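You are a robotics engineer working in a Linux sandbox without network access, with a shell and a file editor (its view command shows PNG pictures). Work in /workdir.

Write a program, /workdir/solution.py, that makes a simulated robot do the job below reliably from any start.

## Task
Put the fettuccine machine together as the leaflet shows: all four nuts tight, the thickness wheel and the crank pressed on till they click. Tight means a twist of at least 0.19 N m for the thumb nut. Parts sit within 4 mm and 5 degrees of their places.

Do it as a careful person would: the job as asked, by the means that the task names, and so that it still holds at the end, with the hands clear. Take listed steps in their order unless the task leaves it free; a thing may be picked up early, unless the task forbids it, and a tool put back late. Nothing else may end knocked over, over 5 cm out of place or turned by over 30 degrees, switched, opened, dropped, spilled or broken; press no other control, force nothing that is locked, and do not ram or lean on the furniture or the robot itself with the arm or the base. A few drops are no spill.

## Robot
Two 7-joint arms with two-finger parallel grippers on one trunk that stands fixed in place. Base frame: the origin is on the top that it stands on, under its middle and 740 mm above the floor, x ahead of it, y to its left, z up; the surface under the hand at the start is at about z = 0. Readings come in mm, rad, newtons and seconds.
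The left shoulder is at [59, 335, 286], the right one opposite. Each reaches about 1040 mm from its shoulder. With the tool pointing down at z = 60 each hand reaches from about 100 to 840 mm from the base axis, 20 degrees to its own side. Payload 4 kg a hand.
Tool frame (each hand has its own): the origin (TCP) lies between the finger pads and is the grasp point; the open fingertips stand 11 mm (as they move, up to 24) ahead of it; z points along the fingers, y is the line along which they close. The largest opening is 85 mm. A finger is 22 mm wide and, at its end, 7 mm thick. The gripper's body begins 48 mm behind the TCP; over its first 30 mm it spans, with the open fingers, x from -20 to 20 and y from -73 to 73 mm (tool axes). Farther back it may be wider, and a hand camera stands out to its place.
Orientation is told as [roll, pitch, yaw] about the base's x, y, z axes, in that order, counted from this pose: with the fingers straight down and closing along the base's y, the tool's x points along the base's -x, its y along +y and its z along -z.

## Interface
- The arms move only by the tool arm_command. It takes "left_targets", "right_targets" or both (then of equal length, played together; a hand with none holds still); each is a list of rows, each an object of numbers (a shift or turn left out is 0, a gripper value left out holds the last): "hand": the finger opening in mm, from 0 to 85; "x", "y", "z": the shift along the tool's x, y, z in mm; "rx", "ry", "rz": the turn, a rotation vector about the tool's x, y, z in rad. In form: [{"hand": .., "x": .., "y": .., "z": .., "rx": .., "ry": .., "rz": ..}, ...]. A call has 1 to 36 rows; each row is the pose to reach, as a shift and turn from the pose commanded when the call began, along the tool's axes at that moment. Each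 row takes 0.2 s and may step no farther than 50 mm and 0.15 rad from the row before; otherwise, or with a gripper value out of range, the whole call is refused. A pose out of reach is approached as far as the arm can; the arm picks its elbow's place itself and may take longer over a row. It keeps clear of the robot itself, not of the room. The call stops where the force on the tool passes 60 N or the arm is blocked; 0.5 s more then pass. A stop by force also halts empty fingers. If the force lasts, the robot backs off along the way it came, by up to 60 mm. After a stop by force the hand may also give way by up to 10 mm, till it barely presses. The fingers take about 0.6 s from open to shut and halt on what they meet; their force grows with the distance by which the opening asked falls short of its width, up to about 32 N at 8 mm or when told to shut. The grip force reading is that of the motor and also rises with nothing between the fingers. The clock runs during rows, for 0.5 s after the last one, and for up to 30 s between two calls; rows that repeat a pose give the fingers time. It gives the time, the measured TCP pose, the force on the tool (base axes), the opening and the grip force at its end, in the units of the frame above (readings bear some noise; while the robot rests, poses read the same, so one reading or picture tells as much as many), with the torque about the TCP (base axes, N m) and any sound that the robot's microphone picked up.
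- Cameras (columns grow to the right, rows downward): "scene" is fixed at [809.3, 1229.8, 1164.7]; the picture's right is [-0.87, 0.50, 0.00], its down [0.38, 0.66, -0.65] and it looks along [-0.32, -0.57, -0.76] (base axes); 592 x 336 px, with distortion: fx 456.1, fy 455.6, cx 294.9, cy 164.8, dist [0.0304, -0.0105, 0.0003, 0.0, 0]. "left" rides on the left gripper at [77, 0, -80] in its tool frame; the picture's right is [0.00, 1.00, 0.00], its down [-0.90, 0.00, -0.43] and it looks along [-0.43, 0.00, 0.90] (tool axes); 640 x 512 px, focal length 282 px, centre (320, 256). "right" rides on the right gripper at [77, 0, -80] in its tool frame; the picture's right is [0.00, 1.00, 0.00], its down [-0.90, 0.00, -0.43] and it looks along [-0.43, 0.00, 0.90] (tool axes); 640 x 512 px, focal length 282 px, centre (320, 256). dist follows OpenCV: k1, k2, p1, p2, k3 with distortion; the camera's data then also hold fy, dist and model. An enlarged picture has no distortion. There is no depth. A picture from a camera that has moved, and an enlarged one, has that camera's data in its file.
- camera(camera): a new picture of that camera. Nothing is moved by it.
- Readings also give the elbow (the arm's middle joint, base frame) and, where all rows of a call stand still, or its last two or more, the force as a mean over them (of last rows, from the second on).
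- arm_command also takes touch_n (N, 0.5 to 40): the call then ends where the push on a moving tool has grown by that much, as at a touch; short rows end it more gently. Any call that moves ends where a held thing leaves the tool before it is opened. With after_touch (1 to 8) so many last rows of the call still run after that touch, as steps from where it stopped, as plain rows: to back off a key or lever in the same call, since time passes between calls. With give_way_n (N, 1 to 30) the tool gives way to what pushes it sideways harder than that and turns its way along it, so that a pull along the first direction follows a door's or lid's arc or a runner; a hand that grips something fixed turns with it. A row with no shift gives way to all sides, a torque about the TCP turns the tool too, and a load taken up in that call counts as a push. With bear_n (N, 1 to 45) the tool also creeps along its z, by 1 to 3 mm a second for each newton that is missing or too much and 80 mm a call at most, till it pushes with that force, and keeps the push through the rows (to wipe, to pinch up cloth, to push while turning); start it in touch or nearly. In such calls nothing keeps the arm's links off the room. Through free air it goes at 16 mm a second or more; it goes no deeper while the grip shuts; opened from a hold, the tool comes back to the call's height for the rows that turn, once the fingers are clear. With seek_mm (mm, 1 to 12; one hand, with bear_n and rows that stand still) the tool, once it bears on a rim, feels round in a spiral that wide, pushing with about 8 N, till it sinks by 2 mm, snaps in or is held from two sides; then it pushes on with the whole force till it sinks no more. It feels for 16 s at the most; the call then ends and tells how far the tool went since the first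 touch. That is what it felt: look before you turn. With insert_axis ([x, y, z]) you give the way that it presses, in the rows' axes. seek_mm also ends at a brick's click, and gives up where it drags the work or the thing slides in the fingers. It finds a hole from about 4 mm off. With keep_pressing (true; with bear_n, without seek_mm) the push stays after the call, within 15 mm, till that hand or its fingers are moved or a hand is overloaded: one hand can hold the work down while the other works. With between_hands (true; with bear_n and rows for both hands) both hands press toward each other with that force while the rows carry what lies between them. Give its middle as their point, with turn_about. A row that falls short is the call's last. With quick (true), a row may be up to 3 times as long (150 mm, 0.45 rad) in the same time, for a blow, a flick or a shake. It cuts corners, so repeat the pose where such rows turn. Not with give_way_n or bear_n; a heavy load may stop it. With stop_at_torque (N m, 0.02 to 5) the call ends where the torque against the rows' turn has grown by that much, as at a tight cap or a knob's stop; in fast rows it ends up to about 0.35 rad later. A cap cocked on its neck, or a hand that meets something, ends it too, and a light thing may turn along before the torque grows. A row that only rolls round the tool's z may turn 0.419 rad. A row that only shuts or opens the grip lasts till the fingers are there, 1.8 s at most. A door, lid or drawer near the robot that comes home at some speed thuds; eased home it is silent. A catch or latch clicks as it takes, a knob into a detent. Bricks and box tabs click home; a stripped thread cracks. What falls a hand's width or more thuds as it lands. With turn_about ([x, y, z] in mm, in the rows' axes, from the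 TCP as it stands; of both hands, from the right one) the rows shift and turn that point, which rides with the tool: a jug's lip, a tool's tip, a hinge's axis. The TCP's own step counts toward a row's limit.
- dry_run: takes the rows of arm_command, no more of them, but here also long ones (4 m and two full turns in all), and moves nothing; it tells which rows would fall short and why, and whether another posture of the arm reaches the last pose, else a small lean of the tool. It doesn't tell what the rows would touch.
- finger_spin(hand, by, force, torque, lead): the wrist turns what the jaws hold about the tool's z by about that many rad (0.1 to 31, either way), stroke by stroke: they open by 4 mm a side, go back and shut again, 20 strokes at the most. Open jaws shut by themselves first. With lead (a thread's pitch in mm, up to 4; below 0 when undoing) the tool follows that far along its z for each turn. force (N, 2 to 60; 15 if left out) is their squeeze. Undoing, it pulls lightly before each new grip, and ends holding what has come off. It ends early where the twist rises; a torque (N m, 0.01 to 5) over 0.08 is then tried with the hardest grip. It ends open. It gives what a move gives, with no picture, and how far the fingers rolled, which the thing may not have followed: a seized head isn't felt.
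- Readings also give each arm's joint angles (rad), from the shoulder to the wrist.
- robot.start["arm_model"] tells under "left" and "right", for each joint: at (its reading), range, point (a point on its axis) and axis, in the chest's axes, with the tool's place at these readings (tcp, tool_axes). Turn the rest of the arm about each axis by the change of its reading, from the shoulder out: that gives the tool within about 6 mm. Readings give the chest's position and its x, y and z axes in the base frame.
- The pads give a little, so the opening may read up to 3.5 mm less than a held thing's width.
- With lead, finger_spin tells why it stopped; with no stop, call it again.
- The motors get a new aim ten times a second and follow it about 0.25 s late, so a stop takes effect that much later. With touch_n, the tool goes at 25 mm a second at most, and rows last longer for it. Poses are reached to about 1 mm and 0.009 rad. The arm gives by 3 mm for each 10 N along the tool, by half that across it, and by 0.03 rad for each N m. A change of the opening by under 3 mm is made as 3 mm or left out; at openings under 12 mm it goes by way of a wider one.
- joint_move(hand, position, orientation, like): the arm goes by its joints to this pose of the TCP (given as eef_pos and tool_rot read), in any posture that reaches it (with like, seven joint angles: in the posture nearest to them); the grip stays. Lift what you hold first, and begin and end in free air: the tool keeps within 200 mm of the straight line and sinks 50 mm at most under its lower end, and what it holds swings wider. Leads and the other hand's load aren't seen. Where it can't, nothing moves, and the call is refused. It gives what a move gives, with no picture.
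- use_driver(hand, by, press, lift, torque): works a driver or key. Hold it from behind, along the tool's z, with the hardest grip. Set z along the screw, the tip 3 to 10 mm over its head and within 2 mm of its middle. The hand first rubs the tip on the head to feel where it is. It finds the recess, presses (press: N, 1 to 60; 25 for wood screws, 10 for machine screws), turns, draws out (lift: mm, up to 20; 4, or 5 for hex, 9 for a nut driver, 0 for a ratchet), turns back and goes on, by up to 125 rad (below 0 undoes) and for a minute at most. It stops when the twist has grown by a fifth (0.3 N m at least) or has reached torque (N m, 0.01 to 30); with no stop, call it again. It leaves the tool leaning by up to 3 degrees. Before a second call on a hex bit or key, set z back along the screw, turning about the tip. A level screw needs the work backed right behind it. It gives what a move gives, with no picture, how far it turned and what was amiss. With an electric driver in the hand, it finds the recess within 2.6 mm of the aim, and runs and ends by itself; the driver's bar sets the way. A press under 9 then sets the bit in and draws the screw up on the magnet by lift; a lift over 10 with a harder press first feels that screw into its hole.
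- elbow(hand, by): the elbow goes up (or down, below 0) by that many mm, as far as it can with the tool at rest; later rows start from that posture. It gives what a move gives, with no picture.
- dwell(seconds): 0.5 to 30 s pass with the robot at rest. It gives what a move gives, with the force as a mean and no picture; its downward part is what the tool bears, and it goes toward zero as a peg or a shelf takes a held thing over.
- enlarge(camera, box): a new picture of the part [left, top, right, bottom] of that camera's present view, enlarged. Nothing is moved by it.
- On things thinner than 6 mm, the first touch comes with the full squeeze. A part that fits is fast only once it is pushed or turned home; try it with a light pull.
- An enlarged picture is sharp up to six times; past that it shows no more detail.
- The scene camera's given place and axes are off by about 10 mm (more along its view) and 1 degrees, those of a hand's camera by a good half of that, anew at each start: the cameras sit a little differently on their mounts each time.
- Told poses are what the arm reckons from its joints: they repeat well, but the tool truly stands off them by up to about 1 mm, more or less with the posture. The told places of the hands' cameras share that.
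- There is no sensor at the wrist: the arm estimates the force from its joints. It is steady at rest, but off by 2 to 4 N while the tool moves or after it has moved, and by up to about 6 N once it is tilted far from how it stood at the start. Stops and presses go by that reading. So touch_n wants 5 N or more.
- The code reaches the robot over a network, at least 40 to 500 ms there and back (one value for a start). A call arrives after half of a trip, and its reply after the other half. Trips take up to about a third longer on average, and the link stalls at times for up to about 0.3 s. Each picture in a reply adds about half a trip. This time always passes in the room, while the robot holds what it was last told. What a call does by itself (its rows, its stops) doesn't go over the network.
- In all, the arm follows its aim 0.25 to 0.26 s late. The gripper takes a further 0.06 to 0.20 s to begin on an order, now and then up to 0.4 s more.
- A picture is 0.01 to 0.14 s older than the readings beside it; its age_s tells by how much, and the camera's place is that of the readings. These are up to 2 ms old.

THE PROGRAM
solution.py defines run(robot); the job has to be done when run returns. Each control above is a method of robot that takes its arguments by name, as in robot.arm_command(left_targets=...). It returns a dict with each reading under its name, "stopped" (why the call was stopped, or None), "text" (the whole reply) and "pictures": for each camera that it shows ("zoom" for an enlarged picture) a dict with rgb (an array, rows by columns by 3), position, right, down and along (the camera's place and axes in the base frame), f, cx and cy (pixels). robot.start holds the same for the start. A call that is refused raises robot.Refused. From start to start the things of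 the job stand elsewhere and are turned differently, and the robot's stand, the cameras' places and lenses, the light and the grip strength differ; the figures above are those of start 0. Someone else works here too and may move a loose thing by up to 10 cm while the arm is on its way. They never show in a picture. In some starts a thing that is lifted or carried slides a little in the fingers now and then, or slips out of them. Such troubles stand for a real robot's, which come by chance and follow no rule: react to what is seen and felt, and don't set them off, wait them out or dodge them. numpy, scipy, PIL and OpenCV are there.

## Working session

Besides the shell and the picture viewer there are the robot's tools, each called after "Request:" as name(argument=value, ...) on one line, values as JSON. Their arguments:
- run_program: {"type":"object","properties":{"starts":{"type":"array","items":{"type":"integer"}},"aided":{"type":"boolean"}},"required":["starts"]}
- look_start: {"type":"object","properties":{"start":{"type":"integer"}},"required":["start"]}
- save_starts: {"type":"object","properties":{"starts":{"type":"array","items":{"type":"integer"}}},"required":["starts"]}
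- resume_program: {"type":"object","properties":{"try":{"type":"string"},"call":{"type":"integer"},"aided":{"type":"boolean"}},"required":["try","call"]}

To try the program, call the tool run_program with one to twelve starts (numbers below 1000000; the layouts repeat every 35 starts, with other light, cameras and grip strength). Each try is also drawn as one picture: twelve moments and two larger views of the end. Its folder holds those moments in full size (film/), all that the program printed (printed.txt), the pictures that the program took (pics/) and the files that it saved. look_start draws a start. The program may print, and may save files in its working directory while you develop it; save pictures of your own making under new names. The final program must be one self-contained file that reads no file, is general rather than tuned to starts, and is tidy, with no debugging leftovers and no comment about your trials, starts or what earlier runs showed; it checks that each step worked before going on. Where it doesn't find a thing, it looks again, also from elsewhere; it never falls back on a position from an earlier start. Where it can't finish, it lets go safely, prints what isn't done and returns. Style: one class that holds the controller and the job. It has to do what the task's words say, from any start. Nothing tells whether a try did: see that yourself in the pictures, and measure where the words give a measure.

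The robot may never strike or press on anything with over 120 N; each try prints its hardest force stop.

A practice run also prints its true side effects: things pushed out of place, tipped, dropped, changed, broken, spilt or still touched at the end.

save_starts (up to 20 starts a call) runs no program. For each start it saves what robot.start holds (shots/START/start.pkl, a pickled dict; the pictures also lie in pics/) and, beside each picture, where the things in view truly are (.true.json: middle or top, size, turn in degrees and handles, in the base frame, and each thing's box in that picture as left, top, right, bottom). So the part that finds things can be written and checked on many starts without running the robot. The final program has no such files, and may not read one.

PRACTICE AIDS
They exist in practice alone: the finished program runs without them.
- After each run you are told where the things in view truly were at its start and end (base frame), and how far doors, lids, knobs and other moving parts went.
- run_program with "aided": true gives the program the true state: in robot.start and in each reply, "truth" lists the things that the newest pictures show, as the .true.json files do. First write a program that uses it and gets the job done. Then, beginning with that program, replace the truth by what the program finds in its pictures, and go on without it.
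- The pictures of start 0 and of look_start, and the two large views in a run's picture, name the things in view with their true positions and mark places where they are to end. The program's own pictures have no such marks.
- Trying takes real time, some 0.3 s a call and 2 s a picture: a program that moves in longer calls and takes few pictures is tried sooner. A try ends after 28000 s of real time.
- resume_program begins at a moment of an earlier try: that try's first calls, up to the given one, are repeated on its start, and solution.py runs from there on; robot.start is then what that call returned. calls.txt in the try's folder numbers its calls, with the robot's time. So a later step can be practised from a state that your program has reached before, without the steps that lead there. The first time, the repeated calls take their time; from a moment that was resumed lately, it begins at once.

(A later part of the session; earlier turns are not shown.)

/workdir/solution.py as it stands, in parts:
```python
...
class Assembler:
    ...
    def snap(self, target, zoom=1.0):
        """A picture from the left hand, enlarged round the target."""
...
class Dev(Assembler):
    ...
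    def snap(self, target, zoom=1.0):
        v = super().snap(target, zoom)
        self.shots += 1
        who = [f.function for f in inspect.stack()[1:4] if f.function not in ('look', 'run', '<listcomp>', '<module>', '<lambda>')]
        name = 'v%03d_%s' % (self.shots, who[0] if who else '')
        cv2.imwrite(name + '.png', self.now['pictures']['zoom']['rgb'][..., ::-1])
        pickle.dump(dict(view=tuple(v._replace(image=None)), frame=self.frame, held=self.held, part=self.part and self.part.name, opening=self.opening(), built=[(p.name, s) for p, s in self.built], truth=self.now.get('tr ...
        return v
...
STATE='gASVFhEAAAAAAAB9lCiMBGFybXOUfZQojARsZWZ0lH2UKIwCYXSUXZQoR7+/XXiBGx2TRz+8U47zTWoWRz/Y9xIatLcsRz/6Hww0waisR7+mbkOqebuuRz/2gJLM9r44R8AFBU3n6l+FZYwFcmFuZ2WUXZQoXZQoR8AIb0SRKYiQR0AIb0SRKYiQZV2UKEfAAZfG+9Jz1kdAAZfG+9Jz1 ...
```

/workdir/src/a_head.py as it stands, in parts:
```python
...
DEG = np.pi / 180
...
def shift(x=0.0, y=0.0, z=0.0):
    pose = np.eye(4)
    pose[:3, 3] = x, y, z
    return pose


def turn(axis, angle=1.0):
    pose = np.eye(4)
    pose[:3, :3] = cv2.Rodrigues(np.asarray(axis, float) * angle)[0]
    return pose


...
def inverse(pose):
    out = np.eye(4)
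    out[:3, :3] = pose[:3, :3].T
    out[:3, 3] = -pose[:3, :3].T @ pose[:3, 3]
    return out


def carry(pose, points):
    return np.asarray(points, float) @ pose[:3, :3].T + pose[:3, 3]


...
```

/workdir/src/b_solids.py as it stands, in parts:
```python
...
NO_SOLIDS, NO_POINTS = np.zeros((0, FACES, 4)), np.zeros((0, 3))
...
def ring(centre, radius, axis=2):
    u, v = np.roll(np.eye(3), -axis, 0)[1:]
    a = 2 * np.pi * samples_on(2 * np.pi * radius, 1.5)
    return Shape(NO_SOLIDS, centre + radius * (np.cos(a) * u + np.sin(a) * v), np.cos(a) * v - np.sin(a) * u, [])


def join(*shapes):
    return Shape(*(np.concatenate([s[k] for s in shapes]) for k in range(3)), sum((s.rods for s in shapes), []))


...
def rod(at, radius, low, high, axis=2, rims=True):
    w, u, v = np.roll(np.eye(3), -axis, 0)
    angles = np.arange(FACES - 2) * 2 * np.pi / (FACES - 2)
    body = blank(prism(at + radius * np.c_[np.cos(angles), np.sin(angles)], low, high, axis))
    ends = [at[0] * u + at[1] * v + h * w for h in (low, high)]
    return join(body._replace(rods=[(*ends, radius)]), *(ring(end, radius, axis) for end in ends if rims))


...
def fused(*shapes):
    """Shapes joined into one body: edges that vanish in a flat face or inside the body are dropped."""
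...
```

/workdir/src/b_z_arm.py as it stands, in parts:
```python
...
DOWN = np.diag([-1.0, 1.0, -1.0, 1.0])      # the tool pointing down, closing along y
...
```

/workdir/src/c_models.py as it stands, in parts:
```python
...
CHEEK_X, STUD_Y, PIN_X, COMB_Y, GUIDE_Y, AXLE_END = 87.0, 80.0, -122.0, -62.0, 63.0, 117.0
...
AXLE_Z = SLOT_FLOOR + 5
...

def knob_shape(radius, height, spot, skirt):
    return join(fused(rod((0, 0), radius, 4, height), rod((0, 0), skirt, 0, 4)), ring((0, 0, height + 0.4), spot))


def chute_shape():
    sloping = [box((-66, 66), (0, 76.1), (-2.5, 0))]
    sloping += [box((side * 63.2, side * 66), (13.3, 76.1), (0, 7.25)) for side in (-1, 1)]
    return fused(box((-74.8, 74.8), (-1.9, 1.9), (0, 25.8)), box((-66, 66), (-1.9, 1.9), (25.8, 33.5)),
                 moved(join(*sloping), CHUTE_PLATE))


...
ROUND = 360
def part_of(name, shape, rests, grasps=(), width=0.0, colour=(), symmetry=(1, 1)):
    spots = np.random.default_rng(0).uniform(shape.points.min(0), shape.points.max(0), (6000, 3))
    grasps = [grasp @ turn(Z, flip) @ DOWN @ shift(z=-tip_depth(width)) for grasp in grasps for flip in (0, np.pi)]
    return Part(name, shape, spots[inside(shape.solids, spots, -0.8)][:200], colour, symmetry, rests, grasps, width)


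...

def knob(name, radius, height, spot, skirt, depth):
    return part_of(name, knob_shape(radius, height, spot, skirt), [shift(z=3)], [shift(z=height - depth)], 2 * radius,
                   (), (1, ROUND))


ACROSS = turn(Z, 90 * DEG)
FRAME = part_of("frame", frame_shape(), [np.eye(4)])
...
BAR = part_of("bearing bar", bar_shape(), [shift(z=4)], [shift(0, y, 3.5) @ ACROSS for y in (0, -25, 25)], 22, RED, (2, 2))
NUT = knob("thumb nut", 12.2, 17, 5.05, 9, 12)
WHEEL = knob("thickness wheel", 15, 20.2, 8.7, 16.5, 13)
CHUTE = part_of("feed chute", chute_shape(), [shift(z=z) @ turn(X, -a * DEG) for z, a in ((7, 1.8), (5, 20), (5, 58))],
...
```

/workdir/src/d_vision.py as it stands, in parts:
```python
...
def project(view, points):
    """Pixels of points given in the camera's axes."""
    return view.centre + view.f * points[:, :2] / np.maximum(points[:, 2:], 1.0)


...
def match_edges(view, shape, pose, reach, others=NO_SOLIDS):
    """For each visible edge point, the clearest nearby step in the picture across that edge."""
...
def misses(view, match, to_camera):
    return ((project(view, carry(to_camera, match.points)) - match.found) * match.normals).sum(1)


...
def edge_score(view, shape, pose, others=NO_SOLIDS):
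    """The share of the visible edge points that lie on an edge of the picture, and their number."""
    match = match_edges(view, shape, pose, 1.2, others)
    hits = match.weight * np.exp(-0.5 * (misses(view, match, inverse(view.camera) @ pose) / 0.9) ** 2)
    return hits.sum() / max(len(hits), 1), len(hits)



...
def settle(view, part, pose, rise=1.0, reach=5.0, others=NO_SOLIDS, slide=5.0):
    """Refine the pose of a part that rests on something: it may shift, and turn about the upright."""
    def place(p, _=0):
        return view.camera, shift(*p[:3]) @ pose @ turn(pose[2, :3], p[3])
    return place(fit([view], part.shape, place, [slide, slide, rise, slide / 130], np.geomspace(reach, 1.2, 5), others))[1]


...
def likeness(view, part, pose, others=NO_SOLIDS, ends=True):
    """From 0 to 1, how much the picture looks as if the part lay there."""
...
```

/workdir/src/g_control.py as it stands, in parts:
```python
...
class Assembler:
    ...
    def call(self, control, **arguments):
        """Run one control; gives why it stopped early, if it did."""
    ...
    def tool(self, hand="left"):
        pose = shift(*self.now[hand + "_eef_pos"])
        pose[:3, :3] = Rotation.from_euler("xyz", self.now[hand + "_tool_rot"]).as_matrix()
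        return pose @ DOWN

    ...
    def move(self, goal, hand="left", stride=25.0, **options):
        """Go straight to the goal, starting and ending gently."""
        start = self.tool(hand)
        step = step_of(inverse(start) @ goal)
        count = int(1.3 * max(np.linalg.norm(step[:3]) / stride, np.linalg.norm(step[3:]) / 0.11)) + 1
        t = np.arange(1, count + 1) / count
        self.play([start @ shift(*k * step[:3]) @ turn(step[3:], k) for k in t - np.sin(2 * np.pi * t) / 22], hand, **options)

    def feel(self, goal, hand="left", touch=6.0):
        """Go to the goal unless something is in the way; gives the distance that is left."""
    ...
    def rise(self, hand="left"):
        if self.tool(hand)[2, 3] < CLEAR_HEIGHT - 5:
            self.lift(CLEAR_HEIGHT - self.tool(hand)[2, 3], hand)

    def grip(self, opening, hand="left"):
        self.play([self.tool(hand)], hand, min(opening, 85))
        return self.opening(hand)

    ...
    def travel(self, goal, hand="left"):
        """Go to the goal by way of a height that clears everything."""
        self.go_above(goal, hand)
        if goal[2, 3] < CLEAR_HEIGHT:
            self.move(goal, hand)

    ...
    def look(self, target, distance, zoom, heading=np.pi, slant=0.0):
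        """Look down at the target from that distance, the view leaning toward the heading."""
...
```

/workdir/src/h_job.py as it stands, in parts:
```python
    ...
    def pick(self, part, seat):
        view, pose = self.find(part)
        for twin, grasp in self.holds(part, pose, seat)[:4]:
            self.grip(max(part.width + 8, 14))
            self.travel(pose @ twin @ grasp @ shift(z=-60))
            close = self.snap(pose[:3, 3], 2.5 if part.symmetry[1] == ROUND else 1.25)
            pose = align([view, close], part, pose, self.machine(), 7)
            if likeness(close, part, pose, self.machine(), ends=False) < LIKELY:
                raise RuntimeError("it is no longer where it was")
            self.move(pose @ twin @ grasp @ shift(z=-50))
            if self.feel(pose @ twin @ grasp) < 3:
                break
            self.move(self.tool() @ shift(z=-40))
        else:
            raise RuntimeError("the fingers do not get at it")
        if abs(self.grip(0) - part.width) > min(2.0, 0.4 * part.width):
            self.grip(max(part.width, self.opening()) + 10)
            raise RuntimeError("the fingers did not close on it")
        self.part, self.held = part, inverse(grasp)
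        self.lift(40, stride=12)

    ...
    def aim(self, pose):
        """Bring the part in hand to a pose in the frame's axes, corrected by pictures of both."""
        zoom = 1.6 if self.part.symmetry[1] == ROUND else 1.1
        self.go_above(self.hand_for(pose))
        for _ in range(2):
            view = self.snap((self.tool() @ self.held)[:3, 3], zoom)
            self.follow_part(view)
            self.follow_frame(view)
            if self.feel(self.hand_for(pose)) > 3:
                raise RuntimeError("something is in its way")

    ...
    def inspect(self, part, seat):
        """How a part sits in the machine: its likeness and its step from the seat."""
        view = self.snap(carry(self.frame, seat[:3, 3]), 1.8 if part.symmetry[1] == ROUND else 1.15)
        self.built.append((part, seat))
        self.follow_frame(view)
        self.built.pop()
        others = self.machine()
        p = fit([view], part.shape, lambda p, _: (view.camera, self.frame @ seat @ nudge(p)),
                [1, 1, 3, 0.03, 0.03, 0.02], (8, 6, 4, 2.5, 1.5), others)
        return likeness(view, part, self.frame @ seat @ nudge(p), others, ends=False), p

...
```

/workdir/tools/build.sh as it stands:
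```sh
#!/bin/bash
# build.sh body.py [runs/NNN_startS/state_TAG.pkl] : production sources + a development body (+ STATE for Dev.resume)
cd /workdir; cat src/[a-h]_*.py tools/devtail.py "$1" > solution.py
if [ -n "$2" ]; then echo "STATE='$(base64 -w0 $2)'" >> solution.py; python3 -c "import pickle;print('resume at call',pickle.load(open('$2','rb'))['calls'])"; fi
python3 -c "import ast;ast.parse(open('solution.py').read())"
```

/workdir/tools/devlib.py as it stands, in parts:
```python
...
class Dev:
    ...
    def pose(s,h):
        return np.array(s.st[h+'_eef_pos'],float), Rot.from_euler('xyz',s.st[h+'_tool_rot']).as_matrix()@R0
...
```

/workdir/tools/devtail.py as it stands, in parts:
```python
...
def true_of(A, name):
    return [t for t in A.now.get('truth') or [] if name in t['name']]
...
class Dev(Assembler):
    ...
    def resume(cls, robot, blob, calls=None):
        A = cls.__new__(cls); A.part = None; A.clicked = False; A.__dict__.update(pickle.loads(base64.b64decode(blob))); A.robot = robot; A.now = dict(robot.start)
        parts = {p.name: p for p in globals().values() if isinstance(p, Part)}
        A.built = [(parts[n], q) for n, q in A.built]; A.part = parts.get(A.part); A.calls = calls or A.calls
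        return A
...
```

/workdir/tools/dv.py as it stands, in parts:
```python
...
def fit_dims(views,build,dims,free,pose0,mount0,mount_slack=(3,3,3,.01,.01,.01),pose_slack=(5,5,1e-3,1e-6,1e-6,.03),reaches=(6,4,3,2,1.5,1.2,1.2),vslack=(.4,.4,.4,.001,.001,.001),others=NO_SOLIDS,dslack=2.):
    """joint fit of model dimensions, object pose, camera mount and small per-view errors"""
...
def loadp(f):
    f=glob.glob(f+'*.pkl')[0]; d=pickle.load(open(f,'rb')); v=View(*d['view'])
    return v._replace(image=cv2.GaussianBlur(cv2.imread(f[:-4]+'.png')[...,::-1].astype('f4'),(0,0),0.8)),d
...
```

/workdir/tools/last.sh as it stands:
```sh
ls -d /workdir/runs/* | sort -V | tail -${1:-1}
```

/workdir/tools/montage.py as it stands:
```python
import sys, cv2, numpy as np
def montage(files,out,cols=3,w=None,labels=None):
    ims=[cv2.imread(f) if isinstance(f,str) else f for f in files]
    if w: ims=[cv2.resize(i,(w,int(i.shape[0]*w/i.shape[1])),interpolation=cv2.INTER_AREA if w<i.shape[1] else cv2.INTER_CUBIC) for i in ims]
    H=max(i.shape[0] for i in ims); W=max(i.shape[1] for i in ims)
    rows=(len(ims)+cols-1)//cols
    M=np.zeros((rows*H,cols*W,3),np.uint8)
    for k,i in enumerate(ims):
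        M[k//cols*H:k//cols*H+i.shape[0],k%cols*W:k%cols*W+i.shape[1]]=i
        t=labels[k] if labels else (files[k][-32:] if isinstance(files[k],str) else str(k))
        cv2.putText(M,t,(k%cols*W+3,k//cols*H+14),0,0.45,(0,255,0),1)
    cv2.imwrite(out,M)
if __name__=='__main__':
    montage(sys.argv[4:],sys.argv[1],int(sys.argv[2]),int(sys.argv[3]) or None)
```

```bash
cd /workdir; head -40 $(tools/last.sh 1)/printed.txt | cut -c1-330
```

```text
  v043 spot thickness wheel 0.88 [456.1 767.9   0.9] [0. 0. 0.] TRUE-EST [ 0.9 -0.9  2.8] tilt 0
       hover [-0.2  0.  -1.2  0.   0.  -0. ] z -0.3 ['0.90', '0.02']
MISHAP it is no longer where it was
  v045 spot thickness wheel 0.82 [398.8 773.8   0.3] [0. 0. 0.] TRUE-EST [ 2.2 -0.8  3.4] tilt 0
       hover [ 1.   0.1  3.2  0.   0.  -0. ] z 3.5 ['0.73', '0.29']
MISHAP it is no longer where it was
  v047 spot thickness wheel 0.81 [398.6 774.2   0.2] [0. 0. 0.] TRUE-EST [ 2.4 -1.2  3.5] tilt 0
       hover [0.9 0.  2.9 0.  0.  0. ] z 3.2 ['0.76', '0.30']
MISHAP it is no longer where it was
Traceback (most recent call last):
  File "solution.py", line 1048, in run
    A.aim(shift(z=20)@seat); A.feel(A.hand_for(seat))
    ~~~~~^^^^^^^^^^^^^^^^^^
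  File "solution.py", line 905, in aim
    zoom = 1.6 if self.part.symmetry[1] == ROUND else 1.1
                  ^^^^^^^^^^^^^^^^^^
AttributeError: 'NoneType' object has no attribute 'symmetry'
```

```bash
cd /workdir; cat >> tools/dv.py <<'E'
def hits(v,shape,p,others=NO_SOLIDS,size=600,pad=14):
    m=match_edges(v,shape,p,1.2,others); h=m.weight*np.exp(-0.5*(misses(v,m,inverse(v.camera)@p)/0.9)**2)
    px=project(v,carry(inverse(v.camera)@p,m.points)); al=project(v,carry(inverse(v.camera)@p,shape.points))
    a=np.maximum(al.min(0)-pad,0).astype(int); b=np.minimum(al.max(0)+pad,v.image.shape[1::-1]).astype(int); s=size/max(b-a)
    im=cv2.resize(v.image[a[1]:b[1],a[0]:b[0],::-1].clip(0,255).astype('u1'),None,fx=s,fy=s,interpolation=cv2.INTER_CUBIC)
    for u,k in zip((px-a+0.5)*s-0.5,h): cv2.circle(im,(int(u[0]),int(u[1])),1,(0,255,0) if k>0.4 else (255,0,255),-1)
    out=np.zeros((size,size,3),'u1'); out[:im.shape[0],:im.shape[1]]=im[:size,:size]; return out
def grid(ims,cols,f='/workdir/tmp/m.png'):
    ims=list(ims)+[ims[0]*0]*(-len(ims)%cols); cv2.imwrite(f,np.concatenate([np.concatenate(ims[i:i+cols],1) for i in range(0,len(ims),cols)]))
E
cat > tmp/t.py <<'E'
exec(open('/workdir/tools/dv.py').read())
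ims=[]
for n in ('021_start0/v045','021_start0/v046'):
    v,d=loadp('runs/'+n); p=settle(v,WHEEL,shift(401,773.3,4),0.1); print(p[:3,3],likeness(v,WHEEL,p)); ims.append(hits(v,WHEEL.shape,p,size=450))
for n in ('017_start0/v044',):
    v,d=loadp('runs/'+n); p=settle(v,NUT,shift(430,600,4),0.1); print(p[:3,3],likeness(v,NUT,p)); ims.append(hits(v,NUT.shape,p,size=450))
v,d=loadp('runs/017_start0/v045'); ims.append(hits(v,NUT.shape,v.tool@d['held'],size=450,pad=40))
grid(ims,4)
E
python3 tmp/t.py
```

```text
[400.269 773.706   3.997] 0.7625144083261134
[400.649 774.38    3.996] 0.42010026677506607
[429.805 600.754   4.001] 0.5438442475822464
```

View /workdir/tmp/m.png

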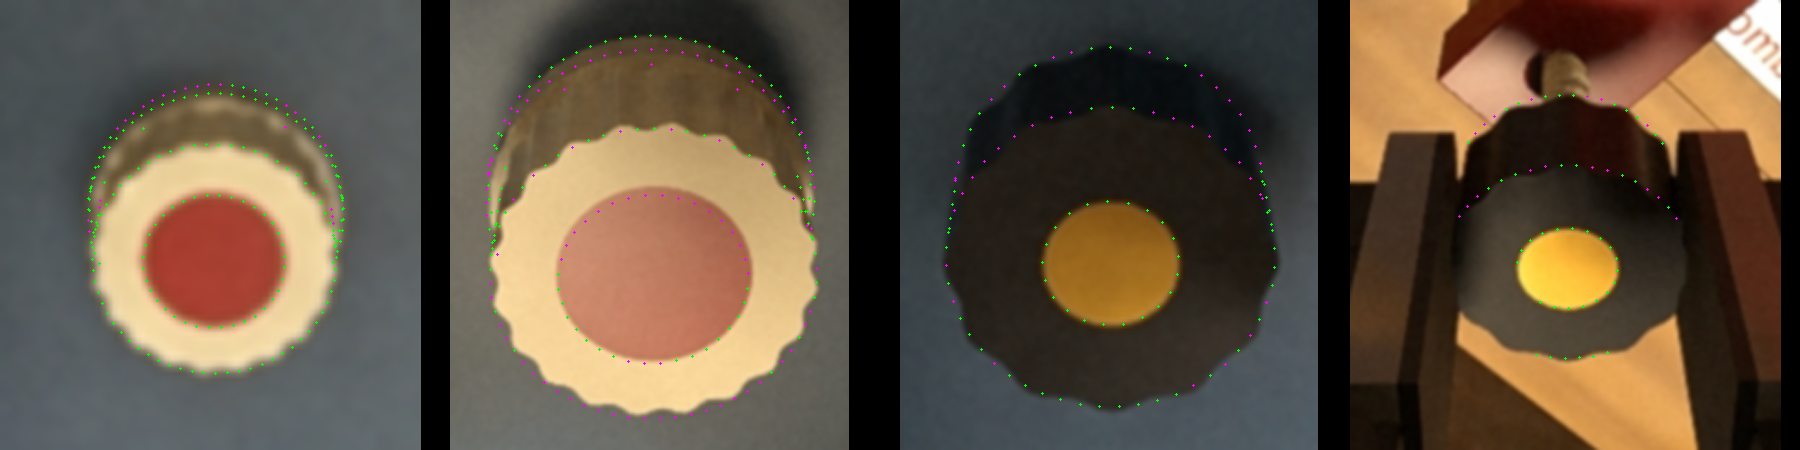

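```bash
cd /workdir; cat > tmp/t.py <<'E'
exec(open('/workdir/tools/dv.py').read())
L=lambda *n:[loadp('runs/'+k)[0] for k in n]
def wheel(d): return join(fused(rod((0,0),d['r'],d['sh'],d['h']),rod((0,0),d['sk'],0,d['sh'])),ring((0,0,d['sz']),d['sp']))
D=dict(r=14.9,h=20.,sk=15.5,sh=2.,sp=9.,sz=20.2)
z=np.zeros(6); ms=(.2,.2,.2,.001,.001,.001)
V=L('021_start0/v045','021_start0/v046','021_start0/v047','021_start0/v048','020_start0/v047')
d,p,_,vs=fit_dims(V,wheel,D,list(D),shift(400.6,774,4),z,ms,(1,1,.05,1e-4,1e-4,1e-4),reaches=(3,2,1.5,1.2,1.2),dslack=1)
print([edge_score(v,wheel(d),p) for v in vs])
V=L('020_start0/v043','020_start0/v044','015_start0/v010','015_start0/v011')
d2,p2,_,vs2=fit_dims(V,wheel,D,list(D),shift(457,767.6,4),z,ms,(1,1,.05,1e-4,1e-4,1e-4),reaches=(3,2,1.5,1.2,1.2),dslack=1)
print([edge_score(v,wheel(d2),p2) for v in vs2])
grid([hits(v,wheel(d),p,size=400) for v in vs[:2]]+[hits(v,wheel(d2),p2,size=400) for v in vs2[1:3]],4)
E
python3 tmp/t.py
```

```text
median miss 0.44 n 1062
r=14.81(0.07), h=19.80(0.47), sk=15.49(0.13), sh=2.19(0.59), sp=8.81(0.10), sz=20.06(0.49)
pose [400.303 774.106   4.   ] [ 0. -0. -0.] mount [-0.038  0.015  0.002 -0.002 -0.011 -0.003] sd [0.171 0.178 0.198 0.048 0.044 0.056]
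view errs rms [0.068 0.068 0.018 0.005 0.007 0.001]
[(np.float64(0.8166489720272904), 217), (np.float64(0.4387142197284537), 211), (np.float64(0.821629997537694), 217), (np.float64(0.4568500621685741), 209), (np.float64(0.783938351030493), 219)]
median miss 0.24 n 786
r=14.76(0.09), h=20.08(0.43), sk=15.98(0.14), sh=2.46(0.76), sp=8.85(0.11), sz=20.24(0.45)
pose [456.88  768.086   4.002] [-0.  0. -0.] mount [-0.049 -0.04   0.019  0.012 -0.015  0.003] sd [0.176 0.177 0.197 0.049 0.048 0.056]
view errs rms [0.12  0.121 0.024 0.008 0.011 0.005]
[(np.float64(0.904189648437019), 185), (np.float64(0.7231723969223591), 198), (np.float64(0.7470918772501787), 202), (np.float64(0.8186120941639772), 201)]
```

View /workdir/tmp/m.png

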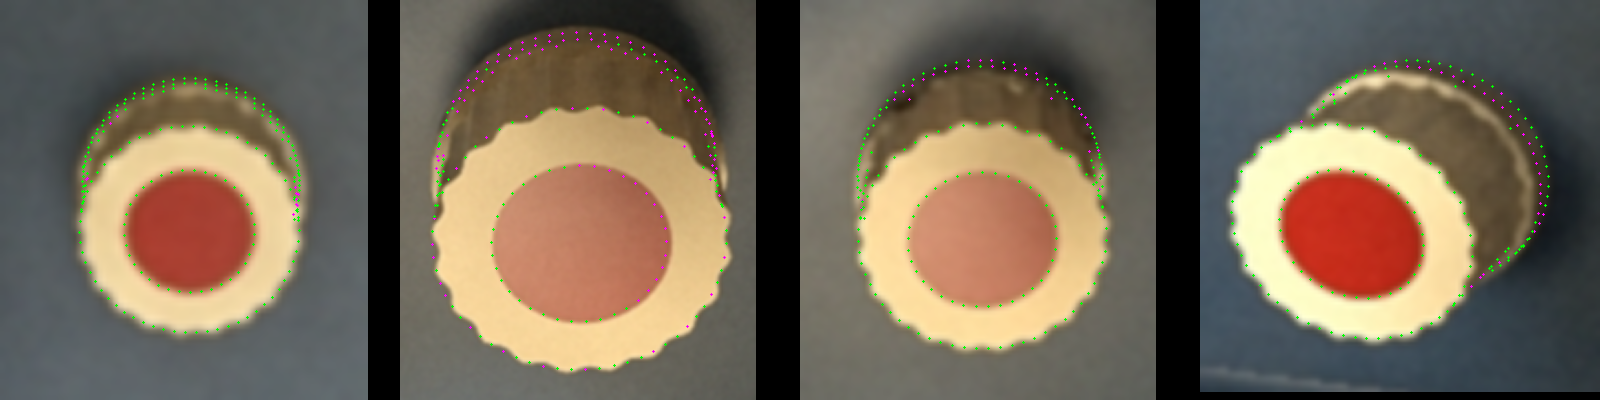

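```bash
cd /workdir; sed -i "s|rod((0,0),d\['sk'\],0,d\['sh'\])|rod((0,0),d['sk'],d['sl'],d['sh'])|; s|sk=15.5,sh=2.,|sk=16.2,sh=5.,sl=2.,|" tmp/t.py; python3 tmp/t.py | grep -v '^view\|^pose'
```

```text
median miss 0.22 n 1018
r=14.80(0.08), h=19.54(0.46), sk=16.12(0.09), sh=4.41(0.52), sl=3.85(0.56), sp=9.01(0.07), sz=19.67(0.45)
[(np.float64(0.9052903565326104), 206), (np.float64(0.6364353394816656), 200), (np.float64(0.9159507210390913), 206), (np.float64(0.6611885557723558), 199), (np.float64(0.9065157564779006), 207)]
median miss 0.2 n 788
r=14.76(0.10), h=20.11(0.50), sk=16.13(0.12), sh=5.05(0.59), sl=2.44(0.88), sp=8.85(0.11), sz=20.26(0.51)
[(np.float64(0.932818095667901), 186), (np.float64(0.7573428294883717), 199), (np.float64(0.8118562958732118), 201), (np.float64(0.8424311455936473), 201)]
```

```bash
cd /workdir; python3 - <<'E'
s=open('src/c_models.py').read()
a=s.index('def knob_shape'); b=s.index('def chute_shape')
s=s[:a]+'''def nut_shape():
    return join(fused(rod((0, 0), 12.2, 4, 17), rod((0, 0), 9, 0, 4)), ring((0, 0, 17.4), 5.05))


def wheel_shape():
    body = fused(rod((0, 0), 14.8, 4.8, 19.9), rod((0, 0), 16.1, 3.3, 4.8), rod((0, 0), 9, 0, 3.3))
    return join(body, ring((0, 0, 20.1), 8.9))


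'''+s[b:]
a=s.index('def knob(name'); b=s.index('ACROSS =')
s=s[:a]+s[b:]
s=s.replace('NUT = knob("thumb nut", 12.2, 17, 5.05, 9, 12)','NUT = part_of("thumb nut", nut_shape(), [shift(z=3)], [shift(z=5)], 24.3, (), (1, ROUND))')
s=s.replace('WHEEL = knob("thickness wheel", 15, 20.2, 8.7, 16.5, 13)','WHEEL = part_of("thickness wheel", wheel_shape(), [shift(z=3)], [shift(z=7.5)], 29.6, (), (1, ROUND))')
open('src/c_models.py','w').write(s)
s=open('src/h_job.py').read()
s=s.replace("close = self.snap(pose[:3, 3], 2.5 if part.symmetry[1] == ROUND else 1.25)","close = self.snap(pose[:3, 3], 1.25)")
s=s.replace("""        zoom = 1.6 if self.part.symmetry[1] == ROUND else 1.1
""","").replace("self.snap((self.tool() @ self.held)[:3, 3], zoom)","self.snap((self.tool() @ self.held)[:3, 3], 1.1)")
s=s.replace("1.8 if part.symmetry[1] == ROUND else 1.15)","1.15)")
open('src/h_job.py','w').write(s)
E
tools/build.sh tmp/body.py runs/015_start0/state_bar1.pkl; python3 -c "
import solution"
```

```text
resume at call 254
```

Request:
resume_program(try="017_start0", call=284, aided=true)

```text
start 0: the program ran to its end; ended at 900 s after 130 calls; force stops 0; side effects: none; picture: runs/022_start0/film.png
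truly, at the start (base frame, mm): pasta machine frame middle [342.0, 351.0, 75.0], turned 159.0 degrees; long grooved roller middle [377.0, 39.0, 24.0], turned 174.0 degrees; short grooved roller middle [471.0, 24.0, 24.0], turned 173.0 degrees; smooth roller middle [424.0, 26.0, 24.0], turned 173.0 degrees; smooth roller middle [330.0, 29.0, 24.0], turned 173.0 degrees; scraper comb middle [290.0, 31.0, 32.0], turned 88.0 degrees; feed chute middle [229.0, 33.0, 51.0], turned 88.0 degrees; flour dish middle [293.0, 703.0, 13.0], turned 99.0 degrees; bearing bar middle [307.0, 545.0, 11.0], turned 90.0 degrees; bearing bar middle [307.0, 600.0, 11.0], turned 90.0 degrees; thumb nut middle [430.0, 545.0, 13.0], turned 90.0 degrees; thumb nut middle [430.0, 600.0, 13.0], turned 90.0 degrees; thumb nut middle [482.0, 545.0, 13.0], turned 90.0 degrees; thumb nut middle [482.0, 600.0, 13.0], turned 90.0 degrees; thickness wheel middle [457.0, 767.0, 14.0], turned 90.0 degrees; hand crank middle [448.0, 690.0, 14.0], turned 180.0 degrees
truly, at the end (base frame, mm): pasta machine frame middle [336.0, 337.0, 75.0], turned 91.0 degrees; long grooved roller middle [376.0, 369.0, 102.0], turned 1.0 degrees; short grooved roller middle [351.0, 358.0, 102.0], turned -178.0 degrees; smooth roller middle [295.0, 356.0, 102.0], turned -178.0 degrees; smooth roller middle [321.0, 358.0, 102.0], turned -178.0 degrees; scraper comb middle [290.0, 30.0, 32.0], turned 88.0 degrees; feed chute middle [244.0, 356.0, 141.0], turned 91.0 degrees; flour dish middle [336.0, 359.0, 21.0], turned 91.0 degrees; bearing bar middle [334.0, 444.0, 132.0], turned -88.0 degrees; bearing bar middle [339.0, 271.0, 132.0], turned 91.0 degrees; thumb nut middle [430.0, 545.0, 13.0], turned 90.0 degrees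; thumb nut middle [418.0, 273.0, 147.0], turned -24.0 degrees; thumb nut middle [482.0, 545.0, 13.0], turned 90.0 degrees; thumb nut middle [482.0, 600.0, 13.0], turned 90.0 degrees; thickness wheel middle [339.0, 236.0, 137.0], turned -174.0 degrees; hand crank middle [375.0, 503.0, 61.0], turned -58.0 degrees
 140.0)(z 129.6 F 0.1 140.0)(z 128.0 F 0.9 138.0)(z 126.9 F 1.6 138.0)(z 126.9 F 3.4 137.0)(z 126.7 F 5.7 137.0)(z 126.2 F 7.0 137.0)(z 126.1 F 8.5 137.0)(z 126.0 F 11.2 136.0)(z 125.9 F 13.6 136.0)(z 125.7 F 16.0 136.0)  v049 frame 0.63 n583 [-0.2 -0.2 -0.2 -0. ]
  v049 inspect thickness wheel 0.85 [ 0.2 -0.   1.6 -0.2  0.1  0. ] TRUE-EST [-0.7 -0.9  2.4] tilt 0
[{'name': 'thickness wheel', 'centre': [339.0, 236.0, 137.0], 'size': [31.0, 31.0, 20.0], 'yaw': -174.0, 'tilt': 0, 'foot_top_z': [127.0, 147.0]}]
== MARK wheel call 340 t 780.5
  v050 spot feed chute 0.75 [259.7  31.9   7. ] [-2.1 -1.9 88.1] TRUE-EST [-1.3  0.1  0.6] tilt 3
       hover [-0.  -0.  -0.4  0.   0.  -0.1] z 6.6 ['0.72', '0.55']
  v052 hand 0.79 [-1.2  1.  -0.9 -0.   0.9  0.3] TRUE-EST [-0.2  0.3  0.3] tilt 1
  v052 frame 0.64 n265 [-1.2 -0.3  0.2 -0.2]
  v053 hand 0.80 [ 0.1 -0.1  0.  -0.3  0.  -0.1] TRUE-EST [0.2 0.3 0.8] tilt 0
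  v053 frame 0.61 n239 [ 0.5 -0.5 -0.   0.2]
  [366] feel left 1.6 lower [-7.4, -0.8, 6.3]
  v054 frame 0.47 n185 [ 0.1 -0.2 -0.2  0.3]
  v054 inspect feed chute 0.83 [-0.3  0.3  1.3 -1.8  0.1 -0.5] TRUE-EST [-2.9  0.8  0.8] tilt 2
== MARK chute call 370 t 834.6
  v055 spot crank 0.70 [482.1 648.8  12.2] [69.4 67.4 70.7] TRUE-EST [-0.9 -1.   1.5] tilt 90
       hover [-0.   2.9  0.6 -0.4  0.2 -1.1] z 15.2 ['0.67', '0.63']
  v057 hand 0.84 [-0.3 -0.1 -0.1  0.  -0.  -0.3] TRUE-EST [-1.7 -0.8  0. ] tilt 91
  v057 frame 0.75 n280 [ 0.9  0.6 -0.  -0.2]
  v058 hand 0.69 [ 0.2 -0.3  0.  -0.  -0.  -0.3] TRUE-EST [-1.4 -0.7  0.7] tilt 90
  v058 frame 0.62 n77 [-0.4  0.3 -0.1  0.3]
== MARK crank_aimed call 394 t 878.1
  [398] feel left 3.9 run [-1.9, 0.3, 2.1]
[108.7 -41.2 102.6] [1.2 1.3 1.8] [150.  -6. 103.] [-22.   1.  76.]
[107.4 -41.2 102.7] [2.5 1.8 1.5] [148.  -6. 103.] [-22.   1.  76.]
[106.9 -41.5 102.8] [2.8 2.9 2. ] [148.  -6. 103.] [-22.   1.  76.]
[105.4 -41.4 102.7] [3.4 2.2 2. ] [146.  -6. 103.] [-22.   1.  76.]
[103.6 -41.3 102.8] [3.9 1.  1.9] [145.  -7. 103.] [-22.   1.  76.]
[103.4 -41.2 102.8] [4.1 0.6 1.7] [144.  -7. 103.] [-22.   1.  76.]
[103.4 -41.5 102.7] [5.9 1.  2.1] [144.  -7. 104.] [-22.   1.  76.]
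[103.5 -41.6 102.7] [6.6 1.1 2. ] [144.  -7. 104.] [-22.   1.  76.]
[103.4 -41.5 102.7] [8.  0.2 1.4] [144.  -7. 104.] [-22.   1.  76.]
[103.4 -41.6 102.6] [10.3  1.1  1.3] [144.  -7. 104.] [-22.   1.  76.]
[{'name': 'hand crank', 'centre': [375.0, 503.0, 61.0], 'size': [89.0, 19.0, 84.0], 'yaw': -58.0, 'tilt': 99, 'foot_top_z': [10.0, 113.0]}]
```

```bash
cd /workdir; head -24 $(tools/last.sh 1)/printed.txt | cut -c1-330
```

```text
  v043 spot thickness wheel 0.93 [456.7 767.9   2.7] [0. 0. 0.] TRUE-EST [ 0.3 -0.9  1.3] tilt 0
       hover [-0.  0. -0.  0.  0.  0.] z 2.6 ['0.93', '0.02']
MISHAP it is no longer where it was
  v045 spot thickness wheel 0.91 [399.8 773.6   2.8] [0. 0. 0.] TRUE-EST [ 1.2 -0.6  1.2] tilt 0
       hover [0.4 0.2 1.2 0.  0.  0. ] z 4.0 ['0.87', '0.54']
  v047 hand 0.64 [ 0.2  0.2 -0.5  0.  -0.5  0. ] TRUE-EST [ 0.2 -1.1  0.3] tilt 0
  v047 frame 0.64 n628 [-0.4  0.1 -0.3 -0. ]
  v048 hand 0.65 [ 0.1  0.1  0.2 -0.  -0.2  0. ] TRUE-EST [-0.1 -1.8  0.1] tilt 0
  v048 frame 0.64 n523 [ 0.5  0.4 -0.2  0.1]
  [322] feel left 9.3 run [-0.2, 0.8, -1.4]
(z 132.8 F -1.2 143.0)(z 131.6 F -0.6 142.0)(z 130.6 F -0.1 141.0)(z 129.6 F 0.1 140.0)(z 129.6 F 0.1 140.0)(z 128.0 F 0.9 138.0)(z 126.9 F 1.6 138.0)(z 126.9 F 3.4 137.0)(z 126.7 F 5.7 137.0)(z 126.2 F 7.0 137.0)(z 126.1 F 8.5 137.0)(z 126.0 F 11.2 136.0)(z 125.9 F 13.6 136.0)(z 125.7 F 16.0 136.0)  v049 frame 0.63 n583 [-0.2 -
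  v049 inspect thickness wheel 0.85 [ 0.2 -0.   1.6 -0.2  0.1  0. ] TRUE-EST [-0.7 -0.9  2.4] tilt 0
[{'name': 'thickness wheel', 'centre': [339.0, 236.0, 137.0], 'size': [31.0, 31.0, 20.0], 'yaw': -174.0, 'tilt': 0, 'foot_top_z': [127.0, 147.0]}]
== MARK wheel call 340 t 780.5
  v050 spot feed chute 0.75 [259.7  31.9   7. ] [-2.1 -1.9 88.1] TRUE-EST [-1.3  0.1  0.6] tilt 3
       hover [-0.  -0.  -0.4  0.   0.  -0.1] z 6.6 ['0.72', '0.55']
  v052 hand 0.79 [-1.2  1.  -0.9 -0.   0.9  0.3] TRUE-EST [-0.2  0.3  0.3] tilt 1
  v052 frame 0.64 n265 [-1.2 -0.3  0.2 -0.2]
  v053 hand 0.80 [ 0.1 -0.1  0.  -0.3  0.  -0.1] TRUE-EST [0.2 0.3 0.8] tilt 0
  v053 frame 0.61 n239 [ 0.5 -0.5 -0.   0.2]
  [366] feel left 1.6 lower [-7.4, -0.8, 6.3]
  v054 frame 0.47 n185 [ 0.1 -0.2 -0.2  0.3]
  v054 inspect feed chute 0.83 [-0.3  0.3  1.3 -1.8  0.1 -0.5] TRUE-EST [-2.9  0.8  0.8] tilt 2
== MARK chute call 370 t 834.6
```

```bash
cd /workdir
tail -3 runs/022_start0/calls.txt; python3 tools/montage.py tmp/m.png 3 600 runs/022_start0/v053*.png runs/022_start0/v058*.png runs/022_start0/v060*.png
cat > tmp/body.py <<'E'
def run(robot):
    A=Dev.resume(robot,STATE,414); A.part=None
    def tr(n):
        t=true_of(A,n)
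        return t and (carry(inverse(A.frame),t[0]['centre']).round(0),t[0]['foot_top_z'])
    A.grip(0,'right')
    back=A.frame@shift(-138,-15,100)@turn(Y,-20*DEG)@turn(Z,np.pi)@DOWN@shift(x=-11,z=-24)
    out=A.frame[:3,0]
    A.travel(shift(*-15*out)@back,'right'); print('backed',A.feel(shift(*3*out)@back,'right'))
    A.grip(0)
    push=A.frame@shift(135,-41,AXLE_Z-8)@DOWN@shift(z=-24)
    push=max([push,push@turn(Z,np.pi)],key=A.ease)
    A.travel(shift(*15*out)@push); A.snap(carry(A.frame,(110,-41,100)),1.3)
    A.feel(shift(*-5*out)@push)
    d=A.tool()[:3,:3].T@-out
    for k in range(22):
        A.call('arm_command',left_targets=[dict(zip('xyz',d.tolist()))]*3)
        f=A.frame[:3,:3].T@A.now['left_ft_force']
        print(carry(inverse(A.frame),A.tool()[:3,3])[0].round(1)-11, f[0].round(1), (A.frame[:3,:3].T@A.now['right_ft_force'])[0].round(1), tr('crank'))
        if A.clicked or f[0]>40: break
    A.move(shift(*15*out)@push); A.move(shift(*-15*out)@back,'right'); A.rise('right'); A.rise()
    A.look(carry(A.frame,(130,-41,60)),260,1.5,-90*DEG,25*DEG); print(true_of(A,'crank'))
    A.clicked=False
    top=A.frame@shift(PIN_X,0,147)@DOWN@shift(z=-24)
    A.travel(shift(z=10)@top); A.feel(shift(z=-3)@top)
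    for k in range(16):
        A.call('arm_command',left_targets=[{'z':1.0}]*3)
        print('(z %.1f F %.1f)'%(A.tool()[2,3]-24, A.now['left_ft_force'][2]),end='')
        if A.clicked or A.now['left_ft_force'][2]>42: break
    A.rise(); print(true_of(A,'wheel'))
E
tools/build.sh tmp/body.py runs/022_start0/state_crank_aimed.pkl
```

```text
412 899.0 s arm_command
413 900.1 s dwell
414 900.2 s enlarge
resume at call 394
```

View /workdir/tmp/m.png

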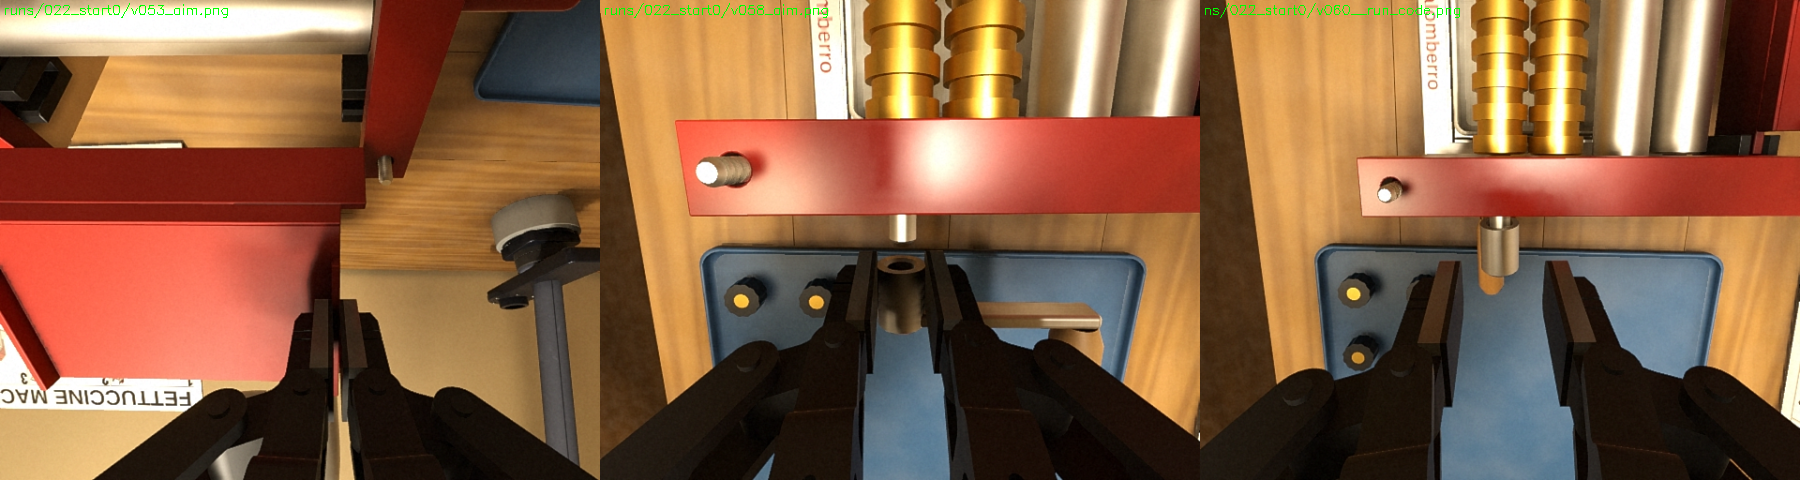

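Request:
resume_program(try="022_start0", call=414, aided=true)

```text
start 0: the program crashed; ended at 967 s after 45 calls; force stops 0; side effects: none; picture: runs/023_start0/film.png
truly, at the start (base frame, mm): pasta machine frame middle [342.0, 351.0, 75.0], turned 159.0 degrees; long grooved roller middle [377.0, 39.0, 24.0], turned 174.0 degrees; short grooved roller middle [471.0, 24.0, 24.0], turned 173.0 degrees; smooth roller middle [424.0, 26.0, 24.0], turned 173.0 degrees; smooth roller middle [330.0, 29.0, 24.0], turned 173.0 degrees; scraper comb middle [290.0, 31.0, 32.0], turned 88.0 degrees; feed chute middle [229.0, 33.0, 51.0], turned 88.0 degrees; flour dish middle [293.0, 703.0, 13.0], turned 99.0 degrees; bearing bar middle [307.0, 545.0, 11.0], turned 90.0 degrees; bearing bar middle [307.0, 600.0, 11.0], turned 90.0 degrees; thumb nut middle [430.0, 545.0, 13.0], turned 90.0 degrees; thumb nut middle [430.0, 600.0, 13.0], turned 90.0 degrees; thumb nut middle [482.0, 545.0, 13.0], turned 90.0 degrees; thumb nut middle [482.0, 600.0, 13.0], turned 90.0 degrees; thickness wheel middle [457.0, 767.0, 14.0], turned 90.0 degrees; hand crank middle [448.0, 690.0, 14.0], turned 180.0 degrees
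truly, at the end (base frame, mm): pasta machine frame middle [337.0, 333.0, 75.0], turned 90.0 degrees; long grooved roller middle [378.0, 364.0, 102.0], turned 0.0 degrees; short grooved roller middle [352.0, 353.0, 102.0], turned -179.0 degrees; smooth roller middle [297.0, 352.0, 102.0], turned -179.0 degrees; smooth roller middle [322.0, 354.0, 102.0], turned -179.0 degrees; scraper comb middle [290.0, 30.0, 32.0], turned 88.0 degrees; feed chute middle [246.0, 353.0, 141.0], turned 90.0 degrees; flour dish middle [337.0, 355.0, 21.0], turned 90.0 degrees; bearing bar middle [338.0, 441.0, 132.0], turned -90.0 degrees; bearing bar middle [339.0, 266.0, 132.0], turned 90.0 degrees; thumb nut middle [430.0, 545.0, 13.0], turned 90.0 degrees; thumb nut middle [418.0, 267.0, 147.0], turned -25.0 degrees; thumb nut middle [482.0, 545.0, 13.0], turned 90.0 degrees; thumb nut middle [482.0, 600.0, 13.0], turned 90.0 degrees; thickness wheel middle [338.0, 232.0, 137.0], turned -175.0 degrees; hand crank middle [378.0, 495.0, 67.0], turned 0.0 degrees
141., -44.,  68.]), [22.0, 112.0])
124.4 17.8 -1.7 (array([141., -44.,  68.]), [22.0, 112.0])
124.30000000000001 19.4 -1.8 (array([141., -44.,  68.]), [22.0, 112.0])
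124.30000000000001 20.5 -1.9 (array([141., -45.,  68.]), [22.0, 112.0])
123.69999999999999 20.5 -3.8 (array([140., -45.,  68.]), [22.0, 112.0])
   [439] SOUND ['heard: snap']
122.80000000000001 21.9 -4.1 (array([139., -45.,  68.]), [22.0, 112.0])
121.80000000000001 21.7 -5.0 (array([138., -45.,  69.]), [22.0, 113.0])
121.69999999999999 23.3 -5.2 (array([138., -46.,  68.]), [22.0, 113.0])
120.69999999999999 23.3 -6.6 (array([137., -46.,  68.]), [22.0, 112.0])
120.69999999999999 24.0 -6.6 (array([137., -46.,  68.]), [22.0, 113.0])
120.6 26.6 -6.8 (array([137., -46.,  68.]), [22.0, 113.0])
120.0 25.7 -7.5 (array([136., -47.,  69.]), [22.0, 113.0])
119.9 27.1 -7.6 (array([136., -47.,  69.]), [23.0, 113.0])
118.30000000000001 25.8 -9.4 (array([135., -48.,  69.]), [23.0, 113.0])
118.30000000000001 27.5 -9.5 (array([135., -48.,  69.]), [23.0, 113.0])
118.19999999999999 28.8 -9.7 (array([135., -48.,  69.]), [23.0, 113.0])
[{'name': 'hand crank', 'centre': [378.0, 495.0, 67.0], 'size': [89.0, 19.0, 84.0], 'yaw': 0.0, 'tilt': 90, 'foot_top_z': [22.0, 112.0]}]
Traceback (most recent call last):
  File "solution.py", line 1060, in run
    A.travel(shift(z=10)@top); A.feel(shift(z=-3)@top)
    ~~~~~~~~^^^^^^^^^^^^^^^^^
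  File "solution.py", line 712, in travel
    self.go_above(goal, hand)
    ~~~~~~~~~~~~~^^^^^^^^^^^^
  File "solution.py", line 708, in go_above
    self.swing(shift(z=max(CLEAR_HEIGHT - goal[2, 3], 0)) @ goal, hand)
    ~~~~~~~~~~^^^^^^^^^^^^^^^^^^^^^^^^^^^^^^^^^^^^^^^^^^^^^^^^^^^^^^^^^
  File "solution.py", line 703, in swing
    if self.call("joint_move", hand=hand, position=goal[:3, 3].tolist(), orientation=angles.tolist(), like=joints.tolist()):
       ~~~~~~~~~^^^^^^^^^^^^^^^^^^^^^^^^^^^^^^^^^^^^^^^^^^^^^^^^^^^^^^^^^^^^^^^^^^^^^^^^^^^^^^^^^^^^^^^^^^^^^^^^^^^^^^^^^^^
  File "solution.py", line 986, in call
    try: return super().call(control, **k)
                ~~~~~~~~~~~~^^^^^^^^^^^^^^
  File "solution.py", line 629, in call
    raise RuntimeError(f"{control} was refused: {refusal}") from None
RuntimeError: joint_move was refused: it found no way there; nothing moved
```

```bash
cd /workdir; head -14 runs/023_start0/printed.txt | cut -c1-120; grep -n "heard" -r runs/*/printed.txt | cut -c1-120 | sort -u | head; python3 tools/montage.py tmp/m.png 2 700 runs/023_start0/v059*.png runs/023_start0/v060*.png
```

```text
  [419] feel left 5.8 run [-1.3, -1.9, 0.2]
backed 5.756079619876505
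  [427] feel left 6.2 run [-1.5, 3.2, 0.3]
125.1 4.5 -1.4 (array([141., -44.,  68.]), [22.0, 112.0])
125.1 6.9 -1.6 (array([141., -44.,  68.]), [22.0, 112.0])
125.0 9.4 -1.6 (array([141., -44.,  68.]), [22.0, 112.0])
125.0 9.3 -1.6 (array([141., -44.,  68.]), [22.0, 112.0])
124.9 10.9 -1.7 (array([141., -44.,  68.]), [22.0, 112.0])
124.9 13.3 -1.7 (array([141., -44.,  68.]), [22.0, 112.0])
124.80000000000001 15.2 -1.7 (array([141., -44.,  68.]), [22.0, 112.0])
124.4 17.8 -1.7 (array([141., -44.,  68.]), [22.0, 112.0])
124.30000000000001 19.4 -1.8 (array([141., -44.,  68.]), [22.0, 112.0])
124.30000000000001 20.5 -1.9 (array([141., -45.,  68.]), [22.0, 112.0])
123.69999999999999 20.5 -3.8 (array([140., -45.,  68.]), [22.0, 112.0])
runs/023_start0/printed.txt:15:   [439] SOUND ['heard: snap']
```

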